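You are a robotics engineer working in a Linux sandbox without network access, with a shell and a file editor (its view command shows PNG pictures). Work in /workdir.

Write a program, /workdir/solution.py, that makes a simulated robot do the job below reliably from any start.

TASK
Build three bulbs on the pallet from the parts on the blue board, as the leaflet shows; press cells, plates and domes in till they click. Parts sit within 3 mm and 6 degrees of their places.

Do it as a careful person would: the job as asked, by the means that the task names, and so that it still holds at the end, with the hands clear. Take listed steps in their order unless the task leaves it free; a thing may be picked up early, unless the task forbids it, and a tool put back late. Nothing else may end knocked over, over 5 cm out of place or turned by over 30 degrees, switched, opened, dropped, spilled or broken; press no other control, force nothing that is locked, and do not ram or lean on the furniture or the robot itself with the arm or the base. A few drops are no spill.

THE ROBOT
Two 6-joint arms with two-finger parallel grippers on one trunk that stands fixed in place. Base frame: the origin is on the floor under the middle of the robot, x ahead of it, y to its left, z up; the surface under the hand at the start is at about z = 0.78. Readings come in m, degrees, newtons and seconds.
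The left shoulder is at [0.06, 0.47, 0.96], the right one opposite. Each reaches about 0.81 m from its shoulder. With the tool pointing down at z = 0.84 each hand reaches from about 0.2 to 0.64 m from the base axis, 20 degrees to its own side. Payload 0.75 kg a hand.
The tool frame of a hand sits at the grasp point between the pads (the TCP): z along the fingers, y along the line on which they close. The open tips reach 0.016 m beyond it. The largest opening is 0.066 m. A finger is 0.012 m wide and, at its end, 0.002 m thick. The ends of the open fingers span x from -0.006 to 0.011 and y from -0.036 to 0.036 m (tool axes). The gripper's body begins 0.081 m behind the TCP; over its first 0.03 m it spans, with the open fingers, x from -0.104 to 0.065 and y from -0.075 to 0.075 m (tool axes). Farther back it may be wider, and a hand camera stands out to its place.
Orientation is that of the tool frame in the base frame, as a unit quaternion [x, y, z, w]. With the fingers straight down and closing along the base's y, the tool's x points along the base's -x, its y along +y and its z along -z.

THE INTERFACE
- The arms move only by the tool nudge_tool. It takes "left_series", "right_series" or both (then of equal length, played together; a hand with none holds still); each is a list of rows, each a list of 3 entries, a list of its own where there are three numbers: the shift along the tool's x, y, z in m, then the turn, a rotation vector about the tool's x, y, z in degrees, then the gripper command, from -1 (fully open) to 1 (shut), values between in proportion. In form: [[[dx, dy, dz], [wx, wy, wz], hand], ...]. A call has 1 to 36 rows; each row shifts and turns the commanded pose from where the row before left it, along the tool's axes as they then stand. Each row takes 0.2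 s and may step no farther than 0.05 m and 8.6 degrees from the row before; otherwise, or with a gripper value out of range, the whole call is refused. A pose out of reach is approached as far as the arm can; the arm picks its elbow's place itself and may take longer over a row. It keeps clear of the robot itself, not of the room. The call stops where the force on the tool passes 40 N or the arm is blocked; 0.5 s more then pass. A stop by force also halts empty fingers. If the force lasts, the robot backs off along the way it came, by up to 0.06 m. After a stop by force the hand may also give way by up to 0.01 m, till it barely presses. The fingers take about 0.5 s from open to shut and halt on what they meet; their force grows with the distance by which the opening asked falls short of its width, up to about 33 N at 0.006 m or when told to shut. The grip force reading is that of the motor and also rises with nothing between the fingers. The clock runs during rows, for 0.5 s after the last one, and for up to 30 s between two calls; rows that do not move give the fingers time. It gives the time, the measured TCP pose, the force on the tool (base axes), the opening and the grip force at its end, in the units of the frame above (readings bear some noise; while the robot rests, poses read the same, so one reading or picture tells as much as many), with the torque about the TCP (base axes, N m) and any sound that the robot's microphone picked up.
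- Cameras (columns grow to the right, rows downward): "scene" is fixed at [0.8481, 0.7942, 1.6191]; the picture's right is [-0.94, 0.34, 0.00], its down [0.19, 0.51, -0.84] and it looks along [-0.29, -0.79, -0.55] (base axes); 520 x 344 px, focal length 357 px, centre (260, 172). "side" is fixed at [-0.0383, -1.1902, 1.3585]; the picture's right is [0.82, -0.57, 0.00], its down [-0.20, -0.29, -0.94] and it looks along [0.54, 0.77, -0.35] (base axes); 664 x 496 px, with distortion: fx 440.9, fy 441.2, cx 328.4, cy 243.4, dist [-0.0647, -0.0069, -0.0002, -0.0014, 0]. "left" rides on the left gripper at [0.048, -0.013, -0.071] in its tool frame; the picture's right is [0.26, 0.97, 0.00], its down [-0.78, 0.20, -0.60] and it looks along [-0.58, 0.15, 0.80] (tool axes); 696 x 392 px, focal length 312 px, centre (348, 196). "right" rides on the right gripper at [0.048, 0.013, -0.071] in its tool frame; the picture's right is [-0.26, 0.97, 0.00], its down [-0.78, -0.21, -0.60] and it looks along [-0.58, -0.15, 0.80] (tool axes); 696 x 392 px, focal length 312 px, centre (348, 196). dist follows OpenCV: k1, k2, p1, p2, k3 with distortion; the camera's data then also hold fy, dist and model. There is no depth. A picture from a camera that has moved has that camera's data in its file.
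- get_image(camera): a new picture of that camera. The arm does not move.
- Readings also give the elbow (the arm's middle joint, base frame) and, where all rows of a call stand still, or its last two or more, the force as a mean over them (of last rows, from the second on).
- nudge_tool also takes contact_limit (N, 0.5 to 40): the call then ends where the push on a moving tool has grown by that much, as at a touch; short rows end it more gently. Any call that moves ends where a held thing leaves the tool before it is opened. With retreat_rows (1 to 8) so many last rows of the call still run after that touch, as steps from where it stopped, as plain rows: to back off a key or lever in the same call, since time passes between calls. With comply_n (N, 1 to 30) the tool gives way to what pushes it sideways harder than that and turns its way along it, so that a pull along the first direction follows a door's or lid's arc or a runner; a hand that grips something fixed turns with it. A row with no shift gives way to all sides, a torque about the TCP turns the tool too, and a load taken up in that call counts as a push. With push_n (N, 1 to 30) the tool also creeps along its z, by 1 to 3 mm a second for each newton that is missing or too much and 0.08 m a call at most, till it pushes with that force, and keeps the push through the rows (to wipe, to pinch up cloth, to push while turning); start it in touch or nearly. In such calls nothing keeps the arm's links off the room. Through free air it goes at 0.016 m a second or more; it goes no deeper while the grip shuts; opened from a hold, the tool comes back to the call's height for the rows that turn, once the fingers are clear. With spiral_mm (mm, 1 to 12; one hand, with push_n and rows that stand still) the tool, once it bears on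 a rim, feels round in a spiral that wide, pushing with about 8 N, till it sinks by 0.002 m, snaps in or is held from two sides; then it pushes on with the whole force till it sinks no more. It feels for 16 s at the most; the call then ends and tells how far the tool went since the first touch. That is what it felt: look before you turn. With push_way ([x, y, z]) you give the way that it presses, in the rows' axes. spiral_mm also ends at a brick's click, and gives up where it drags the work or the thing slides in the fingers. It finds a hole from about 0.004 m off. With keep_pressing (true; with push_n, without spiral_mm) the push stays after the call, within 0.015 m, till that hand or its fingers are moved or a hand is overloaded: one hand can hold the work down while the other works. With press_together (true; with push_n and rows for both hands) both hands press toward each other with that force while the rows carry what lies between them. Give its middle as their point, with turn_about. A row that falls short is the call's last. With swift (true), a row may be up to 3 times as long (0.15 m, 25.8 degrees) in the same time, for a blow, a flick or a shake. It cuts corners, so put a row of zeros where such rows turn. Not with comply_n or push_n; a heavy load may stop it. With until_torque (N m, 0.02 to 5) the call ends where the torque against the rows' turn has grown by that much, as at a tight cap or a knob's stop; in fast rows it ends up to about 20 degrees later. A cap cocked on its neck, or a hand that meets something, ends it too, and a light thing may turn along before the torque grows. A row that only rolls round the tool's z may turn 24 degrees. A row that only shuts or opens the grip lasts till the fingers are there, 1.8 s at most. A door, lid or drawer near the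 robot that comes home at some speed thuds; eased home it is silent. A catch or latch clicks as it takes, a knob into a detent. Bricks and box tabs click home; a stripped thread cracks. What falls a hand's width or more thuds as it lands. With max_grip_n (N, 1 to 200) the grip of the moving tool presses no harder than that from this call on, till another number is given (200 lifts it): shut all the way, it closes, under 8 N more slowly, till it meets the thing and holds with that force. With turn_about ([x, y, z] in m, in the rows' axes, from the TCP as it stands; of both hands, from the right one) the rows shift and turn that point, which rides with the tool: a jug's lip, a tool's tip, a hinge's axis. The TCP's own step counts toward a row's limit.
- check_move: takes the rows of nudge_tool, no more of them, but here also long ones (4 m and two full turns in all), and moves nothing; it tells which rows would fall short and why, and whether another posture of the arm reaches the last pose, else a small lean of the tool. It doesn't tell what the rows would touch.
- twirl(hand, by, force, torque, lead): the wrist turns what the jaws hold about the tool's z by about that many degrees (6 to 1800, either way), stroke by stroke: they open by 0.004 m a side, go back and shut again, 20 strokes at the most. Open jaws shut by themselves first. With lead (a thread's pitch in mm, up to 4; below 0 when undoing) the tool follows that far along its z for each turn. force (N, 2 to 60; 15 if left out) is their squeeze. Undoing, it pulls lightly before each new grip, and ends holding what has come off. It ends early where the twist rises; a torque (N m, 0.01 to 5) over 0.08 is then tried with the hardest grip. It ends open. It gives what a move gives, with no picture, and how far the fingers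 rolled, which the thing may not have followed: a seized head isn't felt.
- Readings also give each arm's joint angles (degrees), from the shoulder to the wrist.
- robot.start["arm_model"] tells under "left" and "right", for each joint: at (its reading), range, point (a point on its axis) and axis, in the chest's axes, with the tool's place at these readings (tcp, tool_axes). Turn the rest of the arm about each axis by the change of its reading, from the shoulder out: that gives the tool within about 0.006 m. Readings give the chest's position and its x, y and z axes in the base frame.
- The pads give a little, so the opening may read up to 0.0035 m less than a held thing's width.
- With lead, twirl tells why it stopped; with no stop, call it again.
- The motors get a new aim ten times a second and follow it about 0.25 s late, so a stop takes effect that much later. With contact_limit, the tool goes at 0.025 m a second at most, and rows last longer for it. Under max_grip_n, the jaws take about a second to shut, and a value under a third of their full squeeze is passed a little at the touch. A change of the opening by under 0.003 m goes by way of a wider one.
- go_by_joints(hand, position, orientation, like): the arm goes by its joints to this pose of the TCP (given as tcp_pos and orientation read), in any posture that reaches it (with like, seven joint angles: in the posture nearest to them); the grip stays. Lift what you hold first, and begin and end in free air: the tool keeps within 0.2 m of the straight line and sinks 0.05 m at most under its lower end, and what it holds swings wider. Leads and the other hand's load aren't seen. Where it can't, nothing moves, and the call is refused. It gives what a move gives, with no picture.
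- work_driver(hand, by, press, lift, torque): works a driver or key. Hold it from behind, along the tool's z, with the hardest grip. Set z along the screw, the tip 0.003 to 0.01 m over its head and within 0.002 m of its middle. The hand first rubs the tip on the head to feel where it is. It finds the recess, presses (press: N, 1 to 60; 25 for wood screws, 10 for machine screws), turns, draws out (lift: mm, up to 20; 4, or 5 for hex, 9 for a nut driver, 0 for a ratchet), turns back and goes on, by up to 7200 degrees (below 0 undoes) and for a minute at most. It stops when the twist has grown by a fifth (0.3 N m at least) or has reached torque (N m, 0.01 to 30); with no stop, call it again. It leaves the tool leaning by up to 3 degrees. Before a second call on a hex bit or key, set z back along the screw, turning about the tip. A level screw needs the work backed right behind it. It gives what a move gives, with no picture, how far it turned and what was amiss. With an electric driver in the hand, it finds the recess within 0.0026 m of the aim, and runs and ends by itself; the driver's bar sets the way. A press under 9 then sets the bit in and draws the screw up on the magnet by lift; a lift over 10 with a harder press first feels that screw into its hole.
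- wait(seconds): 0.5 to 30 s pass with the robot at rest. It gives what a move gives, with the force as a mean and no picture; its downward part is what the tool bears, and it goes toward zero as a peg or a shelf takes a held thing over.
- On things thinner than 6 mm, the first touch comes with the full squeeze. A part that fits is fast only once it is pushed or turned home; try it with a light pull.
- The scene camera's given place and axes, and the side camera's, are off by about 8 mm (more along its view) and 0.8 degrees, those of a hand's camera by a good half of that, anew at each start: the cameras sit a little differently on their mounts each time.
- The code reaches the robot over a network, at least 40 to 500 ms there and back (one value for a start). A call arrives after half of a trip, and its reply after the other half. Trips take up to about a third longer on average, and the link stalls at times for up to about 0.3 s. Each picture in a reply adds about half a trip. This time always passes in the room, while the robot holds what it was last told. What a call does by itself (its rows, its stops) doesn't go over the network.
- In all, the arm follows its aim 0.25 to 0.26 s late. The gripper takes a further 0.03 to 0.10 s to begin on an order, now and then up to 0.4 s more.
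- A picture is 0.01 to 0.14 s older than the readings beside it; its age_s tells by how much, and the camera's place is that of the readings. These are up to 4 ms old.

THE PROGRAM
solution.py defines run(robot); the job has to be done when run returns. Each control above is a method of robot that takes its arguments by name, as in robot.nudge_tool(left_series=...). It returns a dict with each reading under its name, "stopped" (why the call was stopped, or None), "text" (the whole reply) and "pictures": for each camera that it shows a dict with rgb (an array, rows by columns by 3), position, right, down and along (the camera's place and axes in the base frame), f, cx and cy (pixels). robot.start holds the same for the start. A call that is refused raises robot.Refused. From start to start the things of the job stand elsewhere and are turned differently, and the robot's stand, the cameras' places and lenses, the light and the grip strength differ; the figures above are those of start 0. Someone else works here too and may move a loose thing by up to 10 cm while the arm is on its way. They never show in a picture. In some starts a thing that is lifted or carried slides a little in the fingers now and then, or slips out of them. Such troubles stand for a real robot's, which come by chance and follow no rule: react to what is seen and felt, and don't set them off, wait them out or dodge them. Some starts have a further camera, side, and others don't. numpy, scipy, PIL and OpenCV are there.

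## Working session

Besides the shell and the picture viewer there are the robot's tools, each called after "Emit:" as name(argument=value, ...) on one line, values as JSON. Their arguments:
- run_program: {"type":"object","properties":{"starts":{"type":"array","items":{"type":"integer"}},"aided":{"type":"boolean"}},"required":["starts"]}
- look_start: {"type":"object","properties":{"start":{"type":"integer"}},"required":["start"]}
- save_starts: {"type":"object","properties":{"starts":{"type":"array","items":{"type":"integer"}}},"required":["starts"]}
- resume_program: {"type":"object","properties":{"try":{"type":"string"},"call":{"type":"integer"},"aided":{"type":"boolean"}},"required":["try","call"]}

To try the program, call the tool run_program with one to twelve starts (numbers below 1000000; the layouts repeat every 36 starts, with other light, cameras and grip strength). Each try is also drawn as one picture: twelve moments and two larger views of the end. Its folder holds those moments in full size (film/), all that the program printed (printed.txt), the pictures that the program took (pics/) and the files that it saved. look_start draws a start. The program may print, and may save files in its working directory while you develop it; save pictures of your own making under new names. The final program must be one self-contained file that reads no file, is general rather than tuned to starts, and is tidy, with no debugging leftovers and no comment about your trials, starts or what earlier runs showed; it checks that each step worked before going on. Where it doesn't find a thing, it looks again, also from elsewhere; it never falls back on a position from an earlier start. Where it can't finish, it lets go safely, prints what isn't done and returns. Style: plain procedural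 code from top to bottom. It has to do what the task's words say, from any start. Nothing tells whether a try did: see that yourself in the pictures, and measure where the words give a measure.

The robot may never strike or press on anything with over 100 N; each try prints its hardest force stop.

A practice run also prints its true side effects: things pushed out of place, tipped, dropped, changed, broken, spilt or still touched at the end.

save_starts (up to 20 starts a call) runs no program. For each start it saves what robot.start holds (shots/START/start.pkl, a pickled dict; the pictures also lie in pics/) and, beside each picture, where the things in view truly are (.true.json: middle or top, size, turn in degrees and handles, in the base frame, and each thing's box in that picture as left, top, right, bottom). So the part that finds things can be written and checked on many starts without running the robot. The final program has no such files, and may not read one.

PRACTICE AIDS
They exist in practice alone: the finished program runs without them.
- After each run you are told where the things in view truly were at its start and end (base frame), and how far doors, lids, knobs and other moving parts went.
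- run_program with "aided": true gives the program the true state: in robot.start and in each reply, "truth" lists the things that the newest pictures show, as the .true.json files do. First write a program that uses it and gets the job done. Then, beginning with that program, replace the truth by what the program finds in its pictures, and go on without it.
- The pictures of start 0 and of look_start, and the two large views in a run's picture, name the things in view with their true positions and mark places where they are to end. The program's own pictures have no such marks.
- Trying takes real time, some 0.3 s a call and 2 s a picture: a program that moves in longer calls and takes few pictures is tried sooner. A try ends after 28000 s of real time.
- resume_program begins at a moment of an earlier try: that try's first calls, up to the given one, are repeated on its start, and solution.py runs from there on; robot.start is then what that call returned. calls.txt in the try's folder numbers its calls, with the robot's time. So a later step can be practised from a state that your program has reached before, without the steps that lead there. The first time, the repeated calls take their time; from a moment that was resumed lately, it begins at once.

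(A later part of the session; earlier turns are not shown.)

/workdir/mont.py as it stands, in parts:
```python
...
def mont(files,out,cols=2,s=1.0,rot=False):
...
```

```bash
cd /workdir; cat src/3_parts.py
```

```text
# ---------------------------------------------------------------- the parts' shapes

KINDS = ("housing", "cell", "plate", "dome")

# Each part is a turned body: its (radius, height) from the foot up, in mm.
PROFILES = {
    "housing": [(11.8, 0), (11.9, 8.3), (15.5, 8.5), (17, 20), (18.4, 27), (19.8, 33), (21.6, 39.5), (23.8, 46),
                (26.5, 52.5), (29.6, 59), (32.1, 64.5), (33.2, 67.5), (33.6, 71.9)],
    "cell": [(8.8, 1.1), (9.1, 1.7), (9.1, 20.6), (11, 20.7), (11, 24.7), (9.1, 24.8), (9.1, 64.7), (8.3, 65.5)],
    "plate": [(30.1, 0.4), (30.1, 1.4), (5.3, 1.6), (5.3, 15)],
    "dome": [(30.5, 0), (30.5, 3.4), (33.5, 3.5), (33.7, 8.2), (33, 14.2), (31, 20.2), (27.9, 26.2), (23.7, 31.2),
             (18.5, 35.3), (12.8, 38.6), (6.5, 40.5), (1, 41.2)]}
# Further edges on them: radius, height, the way in which the part's colour fades, the way they face.
MARKS = {
    "housing": [(33.6, 71.9, 1, 0, 0, 1), (31.6, 71.9, -1, 0, 0, 1), (10, 0, -1, 0, 0, -1)],
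    "cell": [(11, 20.7, 0, 1, 1, 0), (9.1, 24.8, 1, -1, 1, 0), (9.2, 52.2, 0, 1, 1, 0), (9.2, 58.6, 0, -1, 1, 0)],
    "plate": [(5.3, 1.6, -1, 1, 1, 0)],
    "dome": []}
# The heights at which a part's outline has another colour than the part.
OFF_COLOUR = {"housing": [], "cell": [(19.5, 26), (51.5, 59.3)], "plate": [(1.55, 16)], "dome": []}
COLOUR = {"housing": "white", "cell": "blue", "plate": "white", "dome": "white"}
DOME_CENTRE = 0.008 * UP
# The inside of a housing: heights, and the radii there.
BORE = ((0.011, 0.042, 0.058, 0.0649, 0.065), (0.0125, 0.02, 0.026, 0.026, 0.031))
CONTRAST = {"white": 0.27, "blue": 0.6}
# The share of a part's outline that lies on edges in good pictures.
USUAL_SUPPORT = {"housing": 0.78, "cell": 0.62, "plate": 0.88, "dome": 0.86}


def build_shape(kind):
    corners = np.array([(0, PROFILES[kind][0][1])] + PROFILES[kind] + [(0, PROFILES[kind][-1][1])], float) / 1000
    runs = np.diff(corners, axis=0)
    normals = unit(runs[:, ::-1] * [1, -1])
    sides = [np.r_[start + share * run, normal] for start, run, normal in zip(corners, runs, normals)
             for count in [int(run[1] / 0.0025)] for share in (np.arange(count) + 0.5) / max(count, 1)]
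    return {"corners": corners[1:-1], "normals": normals, "sides": np.array(sides), "height": corners[-1, 1],
            "radius": corners[:, 0].max(), "middle": UP * corners[-1, 1] / 2,
            "discs": np.r_[corners[1:-1], np.array(sides)[:, :2]],
            "marks": np.array(MARKS[kind], float).reshape(-1, 6) * [0.001, 0.001, 1, 1, 1, 1]}


SHAPES = {kind: build_shape(kind) for kind in KINDS}


def revolved(pairs, ways):
    """Points or directions from their (outward, upward) parts and level outward ways."""
    return pairs[..., :1] * ways + pairs[..., 1:2] * UP


def outline(kind, eye):
    """The edges of a part as seen from a point in its own frame: points on them, and there
    the normals of the planes through edge and eye, on the side where the part's colour fades."""
    shape = SHAPES[kind]
    ways = spokes(60 if shape["radius"] > 0.02 else 28)
    rings = revolved(shape["corners"][:, None], ways)
    below, above = [revolved(normals[:, None], ways) for normals in (shape["normals"][:-1], shape["normals"][1:])]
    lower, upper = [((eye - rings) * faces).sum(-1, keepdims=True) for faces in (below, above)]
    turning = (lower * upper < 0)[..., 0]
    sides = shape["sides"]
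    cosines = (sides[:, 0] - sides[:, 3] / sides[:, 2] * (eye[2] - sides[:, 1])) / (np.hypot(*eye[:2]) + 1e-9)
    sides, swing = sides[abs(cosines) < 1], np.arccos(cosines[abs(cosines) < 1])
    angles = np.arctan2(eye[1], eye[0]) + np.r_[swing, -swing]
    sides, grazed = np.r_[sides, sides], np.stack([np.cos(angles), np.sin(angles), 0 * angles], -1)
    points = np.r_[rings[turning], revolved(sides[:, :2], grazed)]
    planes = np.r_[(abs(upper) * below + abs(lower) * above)[turning], revolved(sides[:, 2:], grazed)]
    keep = ~covered(shape, points, eye, behind=True)
    for low, high in OFF_COLOUR[kind]:
        keep &= (points[:, 2] < low / 1000) | (points[:, 2] > high / 1000)
    marks, fading, facing = [revolved(shape["marks"][:, None, k:k + 2], ways).reshape(-1, 3) for k in (0, 2, 4)]
    across = unit(np.cross(eye - marks, np.cross(UP, marks)))
    across *= np.sign((across * fading).sum(1, keepdims=True))
    shown = ((unit(eye - marks) * facing).sum(1) > 0.15) & ~covered(shape, marks, eye, behind=False)
    return np.r_[points[keep], marks[shown]], np.r_[unit(planes[keep]), across[shown]]


def covered(shape, points, eye, behind):
    """Which lines of sight pass through the body before these points, or also behind them."""
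    rays = eye - points
    shares = (shape["discs"][:, 1] - points[:, 2:]) / np.where(abs(rays[:, 2:]) < 1e-6, 1e-6, rays[:, 2:])
    radii = np.hypot(points[:, :1] + shares * rays[:, :1], points[:, 1:2] + shares * rays[:, 1:2])
    return ((radii < shape["discs"][:, 0] - 0.0003) & (behind | (shares > 1e-3)) & (shares < 1)).any(1)


def surface(kind, count=16):
    """Points all over a part, in its own frame."""
    return revolved(SHAPES[kind]["discs"][:, None], spokes(count)).reshape(-1, 3)


def gap_to_part(part, points):
    """About how far points are from a part; below zero inside it."""
    local = apply(inverse(part["pose"]), points)
    out, up = np.hypot(local[..., 0], local[..., 1]), local[..., 2]
    radii, heights = SHAPES[part["kind"]]["corners"].T
    beside = out - np.interp(up, heights, radii)
    gap = np.maximum(beside, np.maximum(-up, up - heights[-1]))
    if part["kind"] in ("plate", "dome"):
        over = up - np.interp(out, radii[:0:-1], heights[:0:-1])
        gap = np.where(over > 0, np.minimum(gap, np.maximum(over, beside + radii.min() - radii.max())), gap)
    if part["kind"] == "housing":
        gap = np.maximum(gap, np.minimum(np.interp(up, *BORE) - out, up - BORE[0][0]))
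    return gap


def middle(part):
    return apply(part["pose"], SHAPES[part["kind"]]["middle"])


def tilt(frame):
    return angle_between(frame[:3, 2], UP)


# ---------------------------------------------------------------- fitting parts to pictures

def board_colour(views):
    """The colour of the board in one camera: the measure for its other colours."""
    xs, ys = np.meshgrid(np.linspace(-0.11, 0.11, 30), np.linspace(-0.37, 0.37, 90))
    grid = np.stack([xs, ys, np.full_like(xs, BOARD_Z)], -1)
    colours = [sample(view["rgb"], project(view, grid))[sample(view["free"], project(view, grid)) > 0]
               for view in views]
    return np.median(np.vstack(colours), axis=0)


def add_colours(view, board):
    """Keep how white and how cell-blue a picture is, measured by the board's colour, and the masks
    of what is white, of what is green and of what has one of a cell's colours."""
    red, green, blue = np.moveaxis((smooth(view) / board).astype(np.float32), 2, 0)
    view.update(white=0.25 * red + 0.16 * blue, blue=blue - red)
    is_green = green > 1.2 * np.maximum(red, blue)
    view["masks"] = {"white": (view["white"] > 0.42) & (blue < 0.72 * red), "green": is_green,
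                     "blue": ((red < 0.6 * blue) | is_green) & (np.maximum(green, blue) > 0.3)}


def seen_outline(kind, place, view):
    """A part's outline in a picture: points, their planes' normals, pixels, and normals in the picture."""
    points, planes = outline(kind, apply(inverse(place), view["frame"][:3, 3]))
    points, planes = apply(place, points), planes @ place[:3, :3].T
    return points, planes, project(view, points), unit(planes @ view["frame"][:3, :2])


def edge_evidence(kind, place, pivot, view, reach):
    """For each point of a part's outline in a picture: by how many pixels it misses an edge,
    whether there is one, and how the miss grows as the part shifts and turns about the pivot."""
    frame, free = view["frame"], view["free"]
    points, planes, pixels, normals = seen_outline(kind, place, view)
    depths = (points - frame[:3, 3]) @ frame[:3, 2]
    seen = (sample(free, pixels + 2 * normals) * sample(free, pixels - 2 * normals) > 0) & (depths > 0.03)
    if not seen.any():
        return NO_EVIDENCE
    points, planes, pixels, normals = points[seen], planes[seen], pixels[seen], normals[seen]
    edges, found = seek_edges(view[COLOUR[kind]], free, pixels, normals, reach, 0.15 * CONTRAST[COLOUR[kind]])
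    gains = view["f"] / depths[seen] / np.linalg.norm(planes @ frame[:3, :2], axis=1)
    return (((pixels - edges) * normals).sum(1), found,
            gains[:, None] * np.c_[planes, np.radians(np.cross(points - apply(place, pivot), planes))])


def fit_part(kind, guess, views, reaches, sizes=(0.01, 0.01, 0.01, 15, 15, 15), pivot=None):
    """Move a part from a guess, which is good to about these sizes, onto the edges in the pictures.
    Gives the part, with the number of outline points in view and the share that lie on edges."""
    pivot = SHAPES[kind]["middle"] if pivot is None else pivot
    start = guess @ pose(pivot)
    current, stiffness = start, 1 / np.array(sizes, float) ** 2
    for reach in reaches:
        place = current @ pose(-pivot)
        evidence = [NO_EVIDENCE] + [edge_evidence(kind, place, pivot, view, reach) for view in views]
        misses, found, jacobian = map(np.concatenate, zip(*evidence))
        weights = found * trust(misses, 1.5 * reach) / max(1.0, reach / 3) ** 2
        normal = np.diag(stiffness) + jacobian.T @ (weights[:, None] * jacobian)
        pull = stiffness * step_between(current, start) - jacobian.T @ (weights * misses)
        current = nudged(current, np.linalg.solve(normal, pull))
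    allowed = np.maximum(1.2, 0.0006 * np.linalg.norm(jacobian[:, :3], axis=1))
    return {"kind": kind, "pose": current @ pose(-pivot), "seen": len(misses),
            "support": float((found * np.exp(-(misses / allowed) ** 2)).sum() / max(len(misses), 1))}


def views_of(views, place, radius=0.03):
    """The pictures that show some of the surroundings of a place, those that show most first."""
    ring = circle(place, radius, 12)
    shown = [sample(view["free"], project(view, ring)).mean() / np.linalg.norm(view["frame"][:3, 3] - place)
             for view in views]
    return [views[k] for k in np.argsort(shown)[::-1] if shown[k] > 0.5]


# ---------------------------------------------------------------- finding parts

WORK_AREA = ((-0.16, 0.29), (-0.55, 0.56))

# How parts show from above: kind, the heights and the two radii of a ring that has the part's colour
# from all sides, and the ways to lie there as (tilt, height of the middle, number of directions).
SIGNS = [("housing", (0.852, 0.86), (0.026, 0.033), [(0, 0.821, 1)]),
         ("cell", (0.792, 0.805, 0.825), (0.0, 0.009), [(0, 0.8123, 1), (0, 0.8203, 1), (45, 0.81, 20), (90, 0.793, 20)]),
         ("plate", (0.783, 0.791, 0.799), (0.012, 0.03), [(0, 0.801, 1)]),
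         ("dome", (0.79, 0.802, 0.815), (0.0, 0.033), [(0, 0.808, 1), (180, 0.806, 1)]),
         ("housing", (0.797, 0.81), (0.0, 0.024), [(75, 0.806, 20), (180, 0.821, 1)])]


def colour_share(views, masks, points):
    """For each point, the share of the pictures that show it in which it lies on the mask."""
    votes, seen = 0.0, 0.0
    for view, mask in zip(views, masks):
        pixels = project(view, points)
        free = sample(view["free"], pixels)
        votes, seen = votes + sample(mask.view(np.uint8), pixels) * free, seen + free
    return votes / (seen + 0.1)


def likely_spots(views, masks, heights, radii):
    """The middles of rings that lie on the masks from all sides, with little of them around."""
    cell = 0.003
    grid = np.stack(np.meshgrid(*[np.arange(*span, cell) for span in WORK_AREA], heights, indexing="ij"), -1)
    votes = (colour_share(views, masks, grid) ** 2).astype(np.float32)
    distance = cell * np.hypot(*np.mgrid[-16:17, -16:17])
    ring, around = (distance >= radii[0]) & (distance <= radii[1]), abs(distance - radii[1] - 0.007) < 0.005
    strength = cv2.filter2D(votes, -1, ring / ring.sum() - around / around.sum(), borderType=cv2.BORDER_CONSTANT)
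    level, strength = strength.argmax(2), strength.max(2)
    peaks = np.argwhere((strength == ndimage.maximum_filter(strength, 7)) & (strength > 0.15))
    return [grid[i, j, level[i, j]] for i, j in sorted(peaks, key=lambda peak: -strength[tuple(peak)])]


def flipped(frame, about):
    return frame @ turned_about(about, [180, 0, 0])


def merit(part):
    """How sure it is that a fitted part is there: about 1 for a real one."""
    likely = 0.8 if tilt(part["pose"]) > 120 else 1.0
    return likely * part["support"] / USUAL_SUPPORT[part["kind"]] * part["seen"] / (part["seen"] + 10)


def is_resting(part):
    return MAT_Z - 0.007 < apply(part["pose"], surface(part["kind"]))[:, 2].min() < PALLET_Z + 0.012


def shows_capacitor(part, views):
    points = apply(part["pose"], np.vstack([circle(UP * height, 0.0045, 8) for height in (0.004, 0.008, 0.012)]))
    return colour_share(views, [view["white"] < 0.5 for view in views], points).mean() > 0.3


def slid_into_place(kind, guess, views, span):
    """The guess slid to where the part's colour fades most across its outline, and how much it does."""
    steps = np.arange(-span, span + 0.001, 0.0025)
    shifts = np.stack(np.meshgrid(steps, steps, [0.0]), -1).reshape(-1, 3)
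    centre = apply(guess, SHAPES[kind]["middle"])
    fading, count = 0.0, 10.0
    for view in views:
        pixels, normals = [column[::3] for column in seen_outline(kind, guess, view)[2:]]
        pixels = pixels + (project(view, centre + shifts) - project(view, centre))[:, None]
        inner, outer = pixels - 2.5 * normals, pixels + 2.5 * normals
        free = sample(view["free"], inner) * sample(view["free"], outer)
        fall = sample(view[COLOUR[kind]], inner) - sample(view[COLOUR[kind]], outer)
        fading = fading + (np.clip(fall / CONTRAST[COLOUR[kind]], -0.3, 1) * free).sum(1)
        count = count + free.sum(1)
    return (fading / count).max(), shifted(guess, shifts[np.argmax(fading / count)])


def face_circuit_board(part, views):
    """Spin a cell's frame so that its x points to the green circuit board on its side."""
    masks = [view["masks"]["green"] for view in views]
    board = np.array([(0.0105, y, z) for y in (-0.006, 0, 0.006) for z in (0.032, 0.04, 0.046, 0.06, 0.065, 0.07)])
    frames = [part["pose"] @ pose(rotation=turn([0, 0, spin])) for spin in range(0, 360, 10)]
    green = colour_share(views, masks, np.array([apply(frame, board) for frame in frames])).mean(1)
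    part.update(pose=frames[np.argmax(ndimage.uniform_filter1d(green, 5, mode="wrap"))], sided=True)


def level_on_pad(part):
    """A dome's rim is hard to tell from the pad under it; squarely on its pad, it is level."""
    centre = apply(part["pose"], DOME_CENTRE)
    if part["kind"] == "dome" and tilt(part["pose"]) < 30 and np.hypot(*(DOME_PADS - centre[:2]).T).min() < 0.012:
        part["pose"] = pose(centre - DOME_CENTRE)
    return part


def best_fit(kind, spot, ways, views):
    """The best fit of a part that stands or lies in one of these ways near a spot."""
    guesses = []
    for lean, height, count in ways:
        frames = [pose([*spot[:2], height], turn([0, 0, yaw]) @ turn([0, lean, 0])) @ pose(-SHAPES[kind]["middle"])
                  for yaw in np.arange(count) * 360 / count]
        slid = [slid_into_place(kind, frame, views[:5], 0.03 if count > 1 else 0.01) for frame in frames]
        guesses += [guess for _, guess in sorted(slid, key=lambda pair: pair[0])[-2:]]
    parts = [fit_part(kind, guess, views, reaches) for guess in guesses for reaches in ((9, 7, 5, 3, 2, 2), (4, 3, 2, 2))]
    part = max(parts, key=lambda part: merit(part) * is_resting(part))
    if kind == "plate" and not shows_capacitor(part, views):
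        part["pose"] = flipped(part["pose"], 0.0009 * UP)
    if kind == "cell":
        face_circuit_board(part, views)
    return level_on_pad(dict(part, views=views))


def overlap(one, other):
    """Whether two parts would be in the same place."""
    reach = sum(0.006 if part["kind"] == "cell" else 0.02 for part in (one, other))
    ends = [apply(part["pose"], np.linspace(0.3, 1.7, 5)[:, None] * SHAPES[part["kind"]]["middle"])[:, :2]
            for part in (one, other)]
    return np.linalg.norm(ends[0][:, None] - ends[1], axis=2).min() < reach


def is_vacant(job, spot, parts):
    """Whether neither a fixed thing nor one of these parts stands over a spot."""
    return gaps(dict(job, parts=[]), np.array([[*spot[:2], 0.815]]))[0] > 0 and all(
        np.linalg.norm((spot - middle(part))[:2]) > SHAPES[part["kind"]]["radius"] for part in parts)


def find_parts(job, views, wanted, known):
    """The parts that the pictures seem to show beside the known ones, the surest first.
    The search for a kind ends once the wanted number of them is sure."""
    found = []
    for kind, heights, radii, ways in SIGNS:
        masks, tries = [view["masks"][COLOUR[kind]] for view in views], 0
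        for spot in likely_spots(views, masks, heights, radii) if wanted[kind] else []:
            sure = apart([part for part in found if merit(part) > 0.85], known)
            if tries == 10 or sum(part["kind"] == kind for part in sure) >= wanted[kind]:
                break
            near = views_of(views, spot)[:8]
            if near and is_vacant(job, spot, sure + known):
                part, tries = best_fit(kind, spot, ways, near), tries + 1
                coloured = colour_share(views, masks, apply(part["pose"], surface(kind))).mean()
                if merit(part) > 0.4 and is_resting(part) and coloured > 0.3:
                    found.append(part)
    return apart(found, known)


def apart(parts, known):
    """Those of the parts that have their place to themselves, or are the surest there."""
    kept = []
    for part in sorted(parts, key=merit, reverse=True):
        if not any(overlap(part, other) for other in kept + known):
            kept.append(part)
    return kept


# ---------------------------------------------------------------- the leaflet

LEAFLET_HALF, LEAFLET_LEAN = 0.21, 27.0


def leaflet_pose(x, y, yaw):
    """The pose of the middle of the leaflet's foot; z runs up its face and x into it."""
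    return pose([x, y, MAT_Z], turn([0, 0, yaw]) @ turn([0, LEAFLET_LEAN, 0]))


def gap_to_box(points, low, high):
    beyond = [np.maximum(low[k] - points[..., k], points[..., k] - high[k]) for k in range(3)]
    return np.maximum(np.maximum(beyond[0], beyond[1]), beyond[2])


def gap_to_leaflet(leaflet, points):
    return gap_to_box(apply(inverse(leaflet), points), (0, -LEAFLET_HALF, -0.1), (0.2, LEAFLET_HALF, 0.3))


def contrast_across(views, points, outwards):
    """How much whiter the pictures are on the inner side of these points than on the outer."""
    total = 0.0
    for view in views:
        inner, outer = [project(view, points + sense * 0.002 * outwards) for sense in (-1, 1)]
        fall = np.clip(sample(view["white"], inner) - sample(view["white"], outer), -0.1, 0.3)
        total = total + (fall * sample(view["free"], inner) * sample(view["free"], outer)).sum(-1)
    return total


def find_leaflet(views):
    along, up = np.linspace(-LEAFLET_HALF, LEAFLET_HALF, 40), np.linspace(0, 0.2, 20)
    points = np.array([(0, y, 0) for y in along] + [(0, side * LEAFLET_HALF, z) for side in (-1, 1) for z in up])
    outwards = np.array([(-0.7, 0, -0.7)] * 40 + [(0, -1, 0)] * 20 + [(0, 1, 0)] * 20)
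    best = np.array([0.16, 0.0, 0.0])
    for reach, count in (((0.05, 0, 8), (41, 1, 21)), ((0, 0.15, 0), (1, 101, 1)), ((0.003, 0.004, 0.5), (7, 7, 5))):
        guesses = best + np.stack(np.meshgrid(*map(np.linspace, -np.array(reach), reach, count)), -1).reshape(-1, 3)
        frames = [leaflet_pose(*guess) for guess in guesses]
        scores = contrast_across(views, np.array([apply(frame, points) for frame in frames]),
                                 np.array([outwards @ frame[:3, :3].T for frame in frames]))
        best = guesses[np.argmax(scores)]
    return leaflet_pose(*best)
```

```bash
cd /workdir; X="zzzz" W=230 ./lg 035_start145 48 149; echo ------;  X="zzzz" W=230 ./lg 035_start145 255 271
```

```text
STEP call 48 t 106 cpu 30
  PLAN left housing w2 lean 30 h53 cost 2.7 from [ 61.8 209.5 788.4] t0 to 1 t0 wrist [422.6  36.2  37.9 -73.8] [550.3   3.8  44.9  -7.3]
    look pic 23 call 51 marks (52, 75) shift [-0.5 -0.0  0.0]
    refit housing True merit 0.82 moved [ 0.0  0.1  0.1 -0.1 -0.2  0.0] foot [ 61.8 209.6 788.5] err [-0.0 -0.3  0.5] tilt 0.4/0 foot 788
    trace 11.4,21.4,-41.1 16.7,11.2,-33.7 7.1,7.0,-14.6 3.6,2.9,-5.0 0.1,-0.4,-1.9 -2.6,0.4,-0.8 -1.5,0.3,-0.4 1.3,-0.3,1.9 1.0,-0.4,2.9 1.3,-1.2,-0.7 0.9,-1.3,-1.2 0.3,-0.2,-1.1
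    settle True 11 calls miss [ 0.1 -0.3 -1.1 -0.3 -0.2 -0.3] z 842.5
    grip 35.0
    look pic 24 call 66 marks (21, 32) shift [0.1 0.0 0.0]
    hold pic 24 merit 0.64 seen 148 open 35.7 moved [ 0.3  2.6  2.3 -1.5 -0.9  0.9] err [ 1.4 -0.0 -0.2] tilt 1.3/1 foot 827
  picked True
    grip 36.9
    look pic 25 call 70 marks (30, 59) shift [-0.7 -0.2 -0.1]
    hold pic 25 merit 0.43 seen 145 open 36.6 moved [ 0.3 -1.6  0.0  0.9  0.1 -0.5] err [1.5 0.0 1.0] tilt 1.2/1 foot 855
    trace 4.9,3.1,-30.1 -0.8,1.0,-22.0 -0.2,0.1,-10.7 0.6,-0.7,0.8
    settle True 3 calls miss [-0.2 -0.9  0.8 -0.7 -0.1  0.0] z 825.2
    trace 0.6,-0.7,-10.2 -2.8,-0.3,-7.8
    settle False 1 calls miss [-1.9  2.2 -7.8  0.0  0.3  0.1] z 822.8
    bear 2.0 miss [-1.4 -0.1 -7.9] F [ 7.2 -0.1  0.9]
    bear 3.1 miss [ 0.0  0.1 -7.9] F [5.5 0.6 2.8]
  PUT housing aim [0.0 0.0] False foot [-0.1 -0.0  9.9] open 37.8
    grip 38.4
    look pic 26 call 80 marks (44, 73) shift [-0.2 -0.2 -0.1]
    hold pic 26 merit 0.51 seen 164 open 38.4 moved [-4.9  0.1  4.0 -0.1 -5.2  0.1] err [ 2.2  0.1 -0.1] tilt 5.5/5 foot 863
    trace -8.2,1.6,-40.1 -1.0,-0.8,-38.2 -0.7,-1.5,-16.8 1.0,-0.6,-3.6 1.9,0.0,-1.7 -0.9,0.0,-1.1 -0.3,-0.0,-0.8 -0.1,-0.2,-2.4 -0.6,-0.2,-2.7 -0.2,-0.4,1.2 -0.5,1.1,0.7 0.3,-0.4,1.0
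    settle True 11 calls miss [-0.1 -0.5  1.0  2.5  1.8  0.1] z 825.0
    trace 0.3,-0.4,-10.0 -3.6,0.0,-7.4
    settle False 1 calls miss [-2.0  3.0 -7.4  3.2  2.2  0.0] z 822.4
    bear 2.0 miss [-0.9  0.2 -7.8] F [-3.2  0.3  3.5]
    bear 3.1 miss [-0.7  0.1 -7.6] F [1.2 0.0 8.7]
  PUT housing aim [0.0 0.0] False foot [ 0.3 -0.7  9.6] open 39.7
    grip 40.3
    look pic 27 call 98 marks (38, 63) shift [-0.0  0.1 -0.1]
    hold pic 27 merit 0.50 seen 146 open 40.0 moved [-5.2 -0.3  3.5  0.2 -4.9 -0.0] err [ 2.4 -0.4  0.1] tilt 5.1/5 foot 860
    trace -7.1,0.2,-37.3 -1.8,1.7,-33.1 0.0,0.2,-18.1 0.6,1.4,-1.3 -0.2,0.9,-0.9 1.2,-0.7,-0.7 -1.6,-1.2,-2.8 1.2,-0.1,1.6 -2.3,-0.5,-1.2 -0.3,0.3,-1.0 -0.2,0.5,0.7 1.5,-0.9,1.9
    settle True 11 calls miss [ 0.1 -1.7  1.9  2.2  1.6  0.1] z 824.1
    trace 1.5,-0.9,-9.1 0.9,0.1,-3.5
    settle True 1 calls miss [ 0.6 -0.7 -3.5  2.4  1.6  0.1] z 818.5
    bear 2.0 miss [ 0.6  0.4 -1.6] F [-7.5  1.4 -0.9]
    bear 2.0 miss [-0.4 -0.0 -2.6] F [ 7.8  0.0 -0.4]
    bear 3.1 miss [ 1.2  0.0 -4.4] F [-1.0 -0.4 -0.5]
  PUT housing aim [1.5 0.0] False foot [0.8 0.9 6.4] open 40.6
    grip 41.2
    look pic 28 call 117 marks (37, 62) shift [-0.2 -0.2  0.1]
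    hold pic 28 merit 0.59 seen 137 open 41.2 moved [-3.1 -0.4  2.4  0.2 -2.8 -0.1] err [ 1.8 -0.3  1.8] tilt 3.0/3 foot 864
    trace -6.3,-0.1,-41.9 -6.0,0.3,-34.0 -1.8,1.5,-27.6 -0.5,0.9,-15.2 -1.7,0.5,-8.3
    settle False 4 calls miss [-0.6  1.7 -8.3  2.3  1.7  0.1] z 834.3
    trace -1.7,0.5,-19.3 -6.1,0.3,-14.1
    settle False 1 calls miss [ -3.2   5.2 -14.1   3.4   2.4   0.1] z 829.1
    bear 2.0 miss [ -4.1   0.0 -11.6] F [-2.6  0.1  0.1]
    bear 2.0 miss [ -3.6   1.3 -14.5] F [-1.4 -0.8 -1.7]
    bear 3.1 miss [-1.4 -0.4 -4.6] F [-5.1  0.5 -0.7]
    bear 3.1 miss [ -4.8  -0.3 -15.1] F [-2.1 -0.5  0.2]
  PUT housing aim [-0.8  1.3] False foot [ 2.2 -2.5 17.1] open 41.5
    grip 41.8
    look pic 29 call 130 marks (37, 58) shift [-0.2  0.3 -0.0]
    hold pic 29 merit 0.57 seen 141 open 41.8 moved [ 0.1  0.1  0.2  0.0  0.3 -0.0] err [ 1.7 -0.7  1.4] tilt 1.0/1 foot 869
    trace 3.0,4.4,-44.5 19.4,1.2,-18.7 14.7,-1.5,-18.7 12.4,-1.7,-18.7 8.7,-1.6,-18.8 9.7,-1.9,-19.0 7.0,-1.4,-18.9 6.3,-1.1,-19.2 5.6,-1.0,-19.2 4.3,-1.0,-19.3 5.5,-0.3,-19.4 3.5,-0.4,-19.5
    settle False 11 calls miss [  1.6  -3.1 -19.5   7.9   5.3   0.1] z 845.5
    trace 3.5,-0.4,-30.5 -1.4,-0.7,-30.9
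    settle False 1 calls miss [ -1.4   0.7 -30.9   9.2   6.3   0.1] z 845.9
    bear 2.0 miss [  7.7   0.6 -29.2] F [ 3.3  2.0 12.4]
    bear 2.0 miss [  6.8   0.5 -29.1] F [ 4.0  1.3 13.1]
    bear 3.1 miss [  6.2   0.5 -28.9] F [ 1.7  2.0 12.8]
  PUT housing aim [-0.8 -1.3] False foot [-4.6  3.5 30.9] open 42.5
    grip 66.0
------
STEP call 255 t 584 cpu 59
  PLAN left housing w64 lean 65 h42 cost 9.2 from [182.1 281.0 791.2] t66 to 2 t0 wrist [524.0   8.3  69.3 152.2] [557.1  81.1  34.8 -97.8]
    look pic 66 call 259 marks (68, 101) shift [ 0.1  0.8 -0.0]
    refit housing True merit 0.88 moved [ 0.0  0.0 -0.3  0.0  0.2  0.0] foot [182.2 281.0 790.9] err [-0.5 -0.7  0.9] tilt 65.4/66 foot 751
    trace 4.2,20.2,-35.5 8.6,7.7,-26.8 4.2,2.8,-22.9 2.3,1.6,-17.8 6.0,-0.7,-3.4 4.2,0.3,0.4 3.7,0.1,2.5 3.2,-0.2,4.0 3.5,-1.6,-1.1 3.4,-0.8,-0.3 4.2,-0.5,3.4 6.2,-0.5,5.0
    settle False 11 calls miss [ 5.2 -3.4  5.0  1.3  1.7  0.4] z 801.5
  picked False
```

```bash
cd /workdir; ls runs/035_start145 | head -30; ls runs/035_start145/pics | sed -n 120,145p; grep -n "" runs/035_start145/calls.txt | sed -n 255,280p | cut -c1-260; cat mont.py; cat off.py
```

```text
calls.txt
ck_150.pkl
ck_213.pkl
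ck_255.pkl
ck_272.pkl
ck_341.pkl
ck_397.pkl
ck_459.pkl
ck_48.pkl
ck_521.pkl
film
film.png
log.txt
pics
printed.txt
solution.py
view_213_23.pkl
view_213_24.pkl
view_213_25.pkl
view_213_26.pkl
view_213_27.pkl
view_213_28.pkl
view_213_29.pkl
view_213_30.pkl
view_213_31.pkl
view_213_32.pkl
view_213_33.pkl
view_213_34.pkl
view_213_35.pkl
view_213_36.pkl
247_right.png
250_right.json
250_right.png
252_right.json
252_right.png
255_left.json
255_left.png
268_left.json
268_left.png
273_left.json
273_left.png
289_left.json
289_left.png
291_left.json
291_left.png
294_left.json
294_left.png
297_right.json
297_right.png
301_left.json
301_left.png
317_left.json
317_left.png
319_left.json
319_left.png
321_left.json
255:255 584.3 s get_image
256:256 592.1 s nudge_tool
257:257 599.9 s nudge_tool
258:258 603.1 s nudge_tool
259:259 603.2 s get_image
260:260 604.9 s nudge_tool
261:261 606.3 s nudge_tool
262:262 607.5 s nudge_tool
263:263 608.9 s nudge_tool
264:264 610.1 s nudge_tool
265:265 611.1 s nudge_tool
266:266 612.1 s nudge_tool
267:267 613.1 s nudge_tool
268:268 614.1 s nudge_tool
269:269 615.1 s nudge_tool
270:270 616.2 s nudge_tool
271:271 618.0 s nudge_tool
272:272 620.4 s nudge_tool
273:273 628.9 s nudge_tool
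274:274 629.0 s get_image
275:275 631.9 s nudge_tool
276:276 631.9 s get_image
277:277 634.4 s nudge_tool
278:278 634.5 s get_image
279:279 639.6 s nudge_tool
280:280 639.7 s get_image
import cv2,sys,numpy as np
def mont(files,out,cols=2,s=1.0,rot=False):
    ims=[]
    for f in files:
        a=cv2.imread(f)
        if rot: a=cv2.rotate(a,cv2.ROTATE_180)
        a=cv2.resize(a,None,fx=s,fy=s,interpolation=cv2.INTER_CUBIC if s>1 else cv2.INTER_AREA)
        cv2.putText(a,f.split('/')[-1][:-4],(3,14),0,0.5,(0,255,255),1); ims.append(a)
    H=max(a.shape[0] for a in ims);W=max(a.shape[1] for a in ims)
    rows=(len(ims)+cols-1)//cols
    M=np.zeros((rows*H,cols*W,3),np.uint8)
    for i,a in enumerate(ims): M[i//cols*H:i//cols*H+a.shape[0],i%cols*W:i%cols*W+a.shape[1]]=a
    cv2.imwrite(out,M)
if __name__=='__main__':
    mont(sys.argv[4:],sys.argv[1],int(sys.argv[2]),float(sys.argv[3]))
"""offline helpers: rebuild views from a run's pictures"""
import sys,pickle,glob,os,json
os.chdir('/workdir/v');sys.path.insert(0,'/workdir')
import dbg,core,geo
from core import *
from PIL import Image
np.set_printoptions(precision=1,suppress=True,linewidth=170,floatmode='fixed')
def rundir(r): return glob.glob('/workdir/runs/%s'%r)[0]
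def ck(r,n):
    job=dbg.load_ck('%s/ck_%d.pkl'%(rundir(r),n));dbg.upgrade(job);return job
def view_of(job,r,num,width=.066):
    f=glob.glob('%s/pics/%03d_*.png'%(rundir(r),num))[0];hand=f[:-4].split('_')[-1];arm=job[hand]
    pic=json.load(open(f[:-4]+'.json'));pic['rgb']=np.array(Image.open(f).convert('RGB'))
    v=make_view(pic,None);v.update(hand=hand,width=width,read=picture_pose(pic)@inverse(arm['read_mount']))
    v.update(frame=camera_pose(arm,v),free=free_of_fingers(v,arm['mount'],width));add_colours(v,arm['board']);return v
def draw(v,parts,s=3,crop=None,r=.055,size=400):
    im=cv2.resize(v['rgb'],None,fx=s,fy=s,interpolation=cv2.INTER_CUBIC)
    for p in parts:
        P,_=outline(p['kind'],apply(inverse(p['pose']),v['frame'][:3,3]))
        for u in (project(v,apply(p['pose'],P))+.5)*s-.5: cv2.circle(im,tuple(int(round(a)) for a in u),max(1,s-1),(255,0,0),-1)
    if crop is not None:
        u=project(v,crop)*s;R=int(r*v['f']/((crop-v['frame'][:3,3])@v['frame'][:3,2])*s)
        im=cv2.resize(cv2.getRectSubPix(im,(2*R,2*R),(float(u[0]),float(u[1]))),(size,size),interpolation=cv2.INTER_AREA)
    return im
def pic(job,r,k,width=.066):
    """k-th picture (1-based) of a run"""
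    f=sorted(glob.glob('%s/pics/*.png'%rundir(r)),key=lambda f:int(os.path.basename(f).split('_')[0]))
    f=[g for g in f if int(os.path.basename(g).split('_')[0])>0]
    return view_of(job,r,int(os.path.basename(f[k-1]).split('_')[0]),width)
def pics(job,r,a,b): return [pic(job,r,k) for k in range(a,b+1)]
def crops(V,c,parts=(),r=.05,size=200):
    out=[]
    for v in V:
        u=project(v,c)
        if 0<u[0]<696 and 0<u[1]<392 and sample(v['free'],u[None])[0]: out.append(draw(v,parts,2,c,r,size))
    return out
```

```bash
cd /workdir; for d in runs/035_*; do s=$(basename $d); echo "== $s"; grep -E "PLAN|PUT|picked False|PRESS|SURVEY|INSPECT|STRAIGHTEN|MISSED|heard: (thud|pop)|NEW" $d/log.txt | awk '/PLAN/{printf "\n %s %s L%s ", substr($2,1,1), substr($3,1,2), $6; n=split($0,a,"["); split(a[n],b," "); printf "r%d", b[1]} /PUT/{printf " %s", ($0~/True/)?"T":"F"} /picked False/{printf " nopick"} /PRESS/{printf " P%s", substr($3,1,1)} /SURVEY/{printf " SURVEY"} /INSPECT/{printf " INSPECT"} /STRAIGHTEN/{printf " STRAIGHTEN"} /MISSED/{printf " MISSED"} /thud/{printf " THUD"} /pop/{printf " POP"} /NEW/{printf " new"}' | tr '\n' '|'; echo; done
```

```text
== 035_start145
| l ho L30 r550 F F F F F SURVEY new| l ho L20 r511 new T| l ho L65 r557 nopick SURVEY new THUD new SURVEY SURVEY SURVEY
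== 035_start146
| l ho L65 r524 T| r ho L30 r423 T| l ho L30 r521 T new| r ho L0 r457 F T| l ce L0 r456 T new| r ce L30 r363 F F F F T PT| l ce L30 r552 T PT| r ce L0 r514 T PT| r pl L30 r470 T| r pl L15 r461 T| r pl L0 r463 T| r do L15 r526 T| r do L0 r520 T| r do L0 r467 T INSPECT
== 035_start148
| r ce L-60 r467 T new| l ho L30 r549 T| l ho L65 r537 T new new SURVEY| r ho L65 r412 THUD SURVEY new| l ho L90 r341 T new| l ho L65 r537 T new| r ho L20 r386 T| r ho L75 r394 T| r ce L30 r489 T PT| r ce L30 r366 T PT| r ce L0 r509 T PT| r pl L15 r521 THUD SURVEY new| r pl L15 r521 T| r pl L0 r512 T| r pl L0 r461 T| r do L15 r522 T| r do L0 r516 T| r do L0 r465 T INSPECT
== 035_start149
| l ho L30 r513 T| l ho L65 r563 T| l ho L65 r421 THUD new nopick SURVEY new| l ho L90 r389 T new| l ho L65 r422 T new| r ho L30 r395 T| l ce L30 r509 T PT| r ce L15 r497 T PT| r ce L0 r481 F F F F F F T PT| r pl L30 r503 T| r pl L15 r490 T| r pl L0 r484 T| r do L30 r501 T| r do L15 r491 T| r do L0 r488 T INSPECT
== 035_start150
| l ho L30 r561 T| r ho L-20 r511 T| r ho L30 r417 T| l ce L30 r557 T PT| r ce L30 r365 F F F F T PT| l ce L-88 r376 T new| l ce L60 r522 T new| r ce L15 r457 T PT| r pl L15 r521 T| r pl L0 r455 T| r pl L0 r510 T| r do L15 r522 T| r do L0 r514 T| r do L-15 r511 T INSPECT
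== 035_start170
| l ho L65 r521 T| r ho L30 r424 T| l ho L30 r517 T new| r ho L0 r457 F F F F F T| l ce L-60 r485 T new| r ce L15 r524 F T PT| r ce L0 r459 T PT| r ce L15 r468 T PT| r pl L15 r526 T| r pl L0 r517 T| r pl L-15 r512 T| r do L15 r527 T| r do L0 r521 T| r do L0 r466 T INSPECT
== 035_start171
| r ce L75 r420 new T new| l ho L65 r543 T| l ho L30 r528 T new| r ho L30 r484 F T| l ho L0 r513 T new| r ho L30 r447 T| l ce L30 r515 T new| r ce L30 r535 F T PT| r ce L15 r535 T PT| r ce L15 r493 F T PT| r pl L30 r536 T| r pl L15 r536 T| r pl L15 r489 T| r do L30 r534 T| r do L15 r537 T| r do L15 r491 T INSPECT
== 035_start173
| l ho L30 r520 T new| l ho L30 r587 T new| r ho L30 r543 T| r ho L30 r486 T| r ho L10 r507 T| l ce L-45 r503 T new| l ce L0 r513 T new| r ce L30 r539 T PT| r ce L30 r486 T PT| r ce L15 r494 F T PT| r pl L30 r540 T| r pl L15 r537 T| r pl L15 r490 T| r do L30 r538 T| r do L15 r538 F F T| r do L15 r491 T INSPECT
== 035_start175
| l ho L30 r582 F T| r ho L30 r452 T| l ho L65 r529 T new| r ho L10 r462 T| r ce L30 r498 T PT| r ce L15 r450 T PT| r ce L15 r509 T PT| r pl L30 r500 T| r pl L15 r496 T| r pl L0 r502 T| r do L30 r497 F F F F F F F F PT| r do L15 r496 F F T| r do L0 r505 nopick SURVEY| r do L0 r505 nopick SURVEY| r do L0 r505 T INSPECT
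== 035_start177
| r ho L30 r485 T| r ho L20 r473 T| l ho L30 r489 T new| r ho L20 r442 T| r ce L30 r480 T PT| r ce L15 r500 T PT| r ce L0 r514 T PT| r pl L15 r536 T| r pl L-15 r518 T| r pl L0 r515 T| r do L30 r479 T| r do L15 r493 F T| r do L0 r519 T INSPECT
== 035_start178
| l ho L20 r516 T| l ho L30 r556 T| l ho L65 r543 T new| r ho L0 r519 T| r ce L15 r530 F T PT| l ce L15 r533 F T PT| r ce L0 r518 T PT| l pl L15 r535 T| r pl L15 r532 T| r pl L0 r524 THUD SURVEY new| r pl L0 r523 T| r do L-30 r511 T| r do L30 r547 F F T| r do L0 r527 T INSPECT
```

```bash
cd /workdir; for s in 148 149 178; do echo "=== $s"; grep -n -B16 -A7 "thud" runs/035_start$s/log.txt | grep -v "look pic" | cut -c1-200; done
```

```text
=== 148
80-STEP call 137 t 338 cpu 44
81-  SURVEY from pic 38
82-  pallet [0.1 0.1] yaw 0.01
83-    onseat housing 1 views 6 merit 0.20 False [6.1 1.1 8.1] tilt 17.1 
84-    onseat housing 2 views 6 merit 0.19 False [-4.8 -1.4  8.3] tilt 14.9 
85-stock h [ 10 193] t73 m0.88 | h [-28 104] t73 m0.83 | c [   0 -348] t0 m1.02 | c [-77 235] t0 m0.93 | c [-27 236] t0 m0.92 | p [ -70 -130] t1 m1.02 | p [-104  -35] t16 m1.02 | p [ -12 -417] t0 m0.9
86-STEP call 179 t 429 cpu 56
87-  PLAN right housing w64 lean 65 h42 cost 9.5 from [  2.7 226.5 801.3] t73 to 2 t0 wrist [550.2  -2.2  57.7 132.8] [412.5 -68.4  75.5 138.0]
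89-    refit housing True merit 1.00 moved [ 0.0 -0.1 -0.4 -0.3 -0.1 -0.0] foot [  2.7 226.5 800.9] err [ 0.5 -0.2  0.5] tilt 72.8/73 foot 756
90-    trace 6.2,-14.4,-51.7 12.4,-2.7,-47.8 3.2,-1.4,-18.7 0.6,-2.5,-9.7 1.9,-1.0,-1.4 -0.1,-0.5,-0.0
91-    settle True 5 calls miss [ 0.3 -0.3 -0.0  0.3 -0.1 -0.2] z 811.4
92-    grip 50.7
94-    hold pic 59 merit 0.91 seen 62 open 50.7 moved [-0.2  0.0  0.4 -0.0  0.4  0.0] err [ 1.0 -0.1  0.5] tilt 73.2/73 foot 794
95-  picked True
96:      call 191 nudge_tool {} stopped: stopped in row 10 (right hand): the held thing left the tool; the commanded pose is now the measured one heard: thud
97-STEP call 193 t 472 cpu 58
98-  SURVEY from pic 60
99-      NEW white housing [ 44.0 187.0 811.0] tilt 73 yaw -116.0
100-  pallet [0.0 0.1] yaw -0.02
101-    onseat housing 1 views 6 merit 0.18 False [-1.6 -2.2  7.0] tilt 14.4 
102-    onseat housing 2 views 6 merit 0.15 False [ 0.3 -0.1  6.2] tilt 12.8 
103-stock h [ 44 187] t73 m0.85 | h [-28 104] t73 m0.81 | c [  -1 -348] t0 m1.02 | c [-77 234] t1 m0.95 | c [-27 235] t0 m0.91 | p [-104  -35] t17 m1.00 | p [ -70 -130] t1 m0.99 | p [ -12 -417] t0 m0.
--
263-STEP call 429 t 960 cpu 91
264-    trace 0.3,1.4,-24.1 -0.1,0.1,-12.5 -0.9,0.3,-2.1 0.5,-0.4,1.3
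265-    settle True 3 calls miss [ 0.6  0.1  1.3  0.2  0.0 -0.2] z 878.7
266-      call 434 nudge_tool {} stopped: None heard: snap
267-    bear 2.0 miss [  1.2  -1.4 -13.3] F [-1.4  0.4  2.8]
268-  PRESS cell True
269-STEP call 435 t 971 cpu 91
270-  PLAN right plate w26 lean 15 h9 cost 0.9 from [-102.2  -35.0  793.8] t17 to 0 t0 wrist [ 335.1    0.8   36.6 -107.6] [521.7   0.8  59.0  -2.8]
272-    refit plate True merit 0.97 moved [-0.1  0.0 -0.1 -0.2  0.3 -0.1] foot [-102.3  -35.0  793.7] err [0.6 0.1 0.8] tilt 16.6/16 foot 784
273-    trace -1.9,-0.2,-50.4 2.8,-3.5,-23.8 0.0,-2.0,-12.6 0.4,-1.4,-3.7 0.0,-1.1,0.9
274-    settle True 4 calls miss [ 0.9 -0.5  0.9  0.3 -0.1 -0.3] z 798.2
275-    grip 8.8
277-    hold pic 109 merit 0.62 seen 63 open 8.8 moved [ 0.4 -0.2 -0.0  0.1  0.3 -0.0] err [ 0.4 -1.4  0.5] tilt 17.3/16 foot 824
278-  picked True
279:      call 445 nudge_tool {} stopped: stopped in row 16 (right hand): the held thing left the tool; the commanded pose is now the measured one heard: thud
280-STEP call 447 t 1000 cpu 92
281-  SURVEY from pic 110
282-      NEW light plate [-21.0  22.0 795.0] tilt 0 yaw -150.0
283-  pallet [-0.1  0.2] yaw 0.04
284-    onseat plate 0 views 6 merit 0.37 False [ 1.8 -2.9  1.8] tilt 9.8 
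285-    onseat plate 1 views 6 merit 0.41 False [-3.6  1.7  7.8] tilt 10.6 
286-    onseat plate 2 views 6 merit 0.36 False [-0.4  2.9  4.0] tilt 9.4 
=== 149
43-    hold pic 29 merit 0.12 seen 79 open 44.4 moved [0.0 0.0 0.0 0.0 0.0 0.0] err [ 0.7 -0.6 -0.6] tilt 0.5/1 foot 867
44-    trace -2.3,-0.8,-41.4 0.5,-0.8,-16.4 0.4,0.0,-1.7 -0.9,1.0,-2.0 -1.0,1.3,-1.9 -1.0,0.5,-1.8 -1.3,0.4,-0.8 0.2,-0.3,-0.6
45-    settle True 7 calls miss [-0.1 -0.3 -0.6 -0.2  0.1 -0.9] z 826.6
46-    trace 0.2,-0.3,-11.6 -0.4,-0.1,-2.4
47-    settle True 1 calls miss [-0.3  0.2 -2.4 -0.6  0.1 -0.9] z 817.4
48-    bear 2.0 miss [ 0.5  1.0 -0.8] F [ 5.5 -1.2  0.2]
49-    bear 2.0 miss [ 0.4  0.9 -0.6] F [-1.8  0.5  6.0]
50-    bear 3.1 miss [ 0.4  0.9 -0.6] F [3.3 0.2 8.1]
51-  PUT housing aim [0.0 0.0] True foot [-1.0 -0.2  2.6] open 43.8
53-    onseat housing 1 views 1 merit 0.46 True [-3.0 -0.0  2.9] tilt 1.8 
54-  CLOSE [ 58.1   0.0 848.9] from pic 31
55-    onseat housing 1 views 3 merit 0.98 True [-0.5 -0.2  0.8] tilt 0.5 err [-0.3  0.1  0.8] tilt 0.5/0 foot 813
56-STEP call 106 t 232 cpu 31
57-  PLAN left housing w64 lean 65 h42 cost 13.6 from [ -3.1 382.4 793.1] t73 to [-90.0 240.0 788.0] t0 wrist [ 321.3  -11.5   38.3 -115.3] [421.9 -58.6  82.6 144.2]
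58:      call 108 nudge_tool {} stopped: None heard: thud, thud, thud
59-      NEW white housing [114.0 459.0 803.0] tilt 73 yaw -142.0
61-    refit housing False merit 0.98 moved [0.0 0.0 0.0 0.0 0.0 0.0] foot [ -3.1 382.4 793.1] err [-124.8  -43.1    0.8] tilt 72.7/73 foot 758
62-  picked False
63-STEP call 109 t 246 cpu 36
64-  SURVEY from pic 35
65-      NEW white housing [222.0 440.0 803.0] tilt 73 yaw 113.0
=== 178
225-    bear 2.0 miss [ 0.6 -0.7 -5.2] F [-5.7  0.5  2.2]
226-    bear 2.0 miss [ 0.6 -0.3 -5.2] F [-4.5  0.1  2.5]
227-    bear 3.1 miss [ 0.6 -0.4 -5.0] F [-3.4  0.3  4.9]
228-      call 301 nudge_tool {} stopped: None heard: snap
229-    bear 4.805000000000001 miss [ 0.2  0.0 -4.3] F [-0.1  0.2  6.6]
230-  PUT plate aim [0.0 0.0] True foot [-0.1 -0.1  0.3] open 8.8
231-STEP call 303 t 710 cpu 38
232-  PLAN right plate w26 lean 0 h9 cost 0.3 from [  47.0 -416.9  780.7] t1 to 2 t0 wrist [373.0  -0.2  43.1  10.7] [524.1  -0.0  75.0   0.6]
234-    refit plate True merit 1.05 moved [ 0.1 -0.1 -0.2  0.2  0.2  0.0] foot [  47.1 -417.0  780.5] err [ 0.0 -0.0  1.0] tilt 0.3/0 foot 780
235-    trace 1.5,-4.7,-44.1 0.6,-0.3,-18.7 0.2,-0.3,-6.4 0.7,-0.4,-1.6 -0.0,-0.1,-0.3
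236-    settle True 4 calls miss [-0.0 -0.1 -0.3 -0.1  0.5  0.0] z 786.6
237-    grip 8.8
239-    hold pic 63 merit 0.64 seen 55 open 8.8 moved [ 0.1  0.1  3.6 -0.4  0.3  0.0] err [ 0.3 -0.2  0.3] tilt 0.8/0 foot 814
240-  picked True
241:      call 313 nudge_tool {} stopped: stopped in row 13 (right hand): the held thing left the tool; the commanded pose is now the measured one heard: thud
242-STEP call 315 t 736 cpu 38
243-  SURVEY from pic 64
244-      NEW light plate [  50.0 -281.0  802.0] tilt 12 yaw 122.0
245-  pallet [-0.2 -0.0] yaw -0.06
246-    onseat plate 2 views 6 merit 0.36 False [ 1.0 -3.2  3.9] tilt 11.0 
247-stock p [  50 -280] t13 m1.01 | d [ 149 -339] t7 m1.11 | d [-117 -241] t15 m1.09 | d [ -78 -423] t1 m1.08
248-STEP call 357 t 850 cpu 41
```

```bash
cd /workdir; python3 - <<'E'
import glob,os
f=sorted(glob.glob('runs/035_start145/pics/*.png'),key=lambda f:int(os.path.basename(f).split('_')[0]))
f=[g for g in f if int(os.path.basename(g).split('_')[0])>0]
import mont
mont.mont([f[65],f[66],f[25],f[28]],'v/m.png',2,1.0)
print(f[65],f[66])
E
```

```text
runs/035_start145/pics/301_left.png runs/035_start145/pics/317_left.png
```

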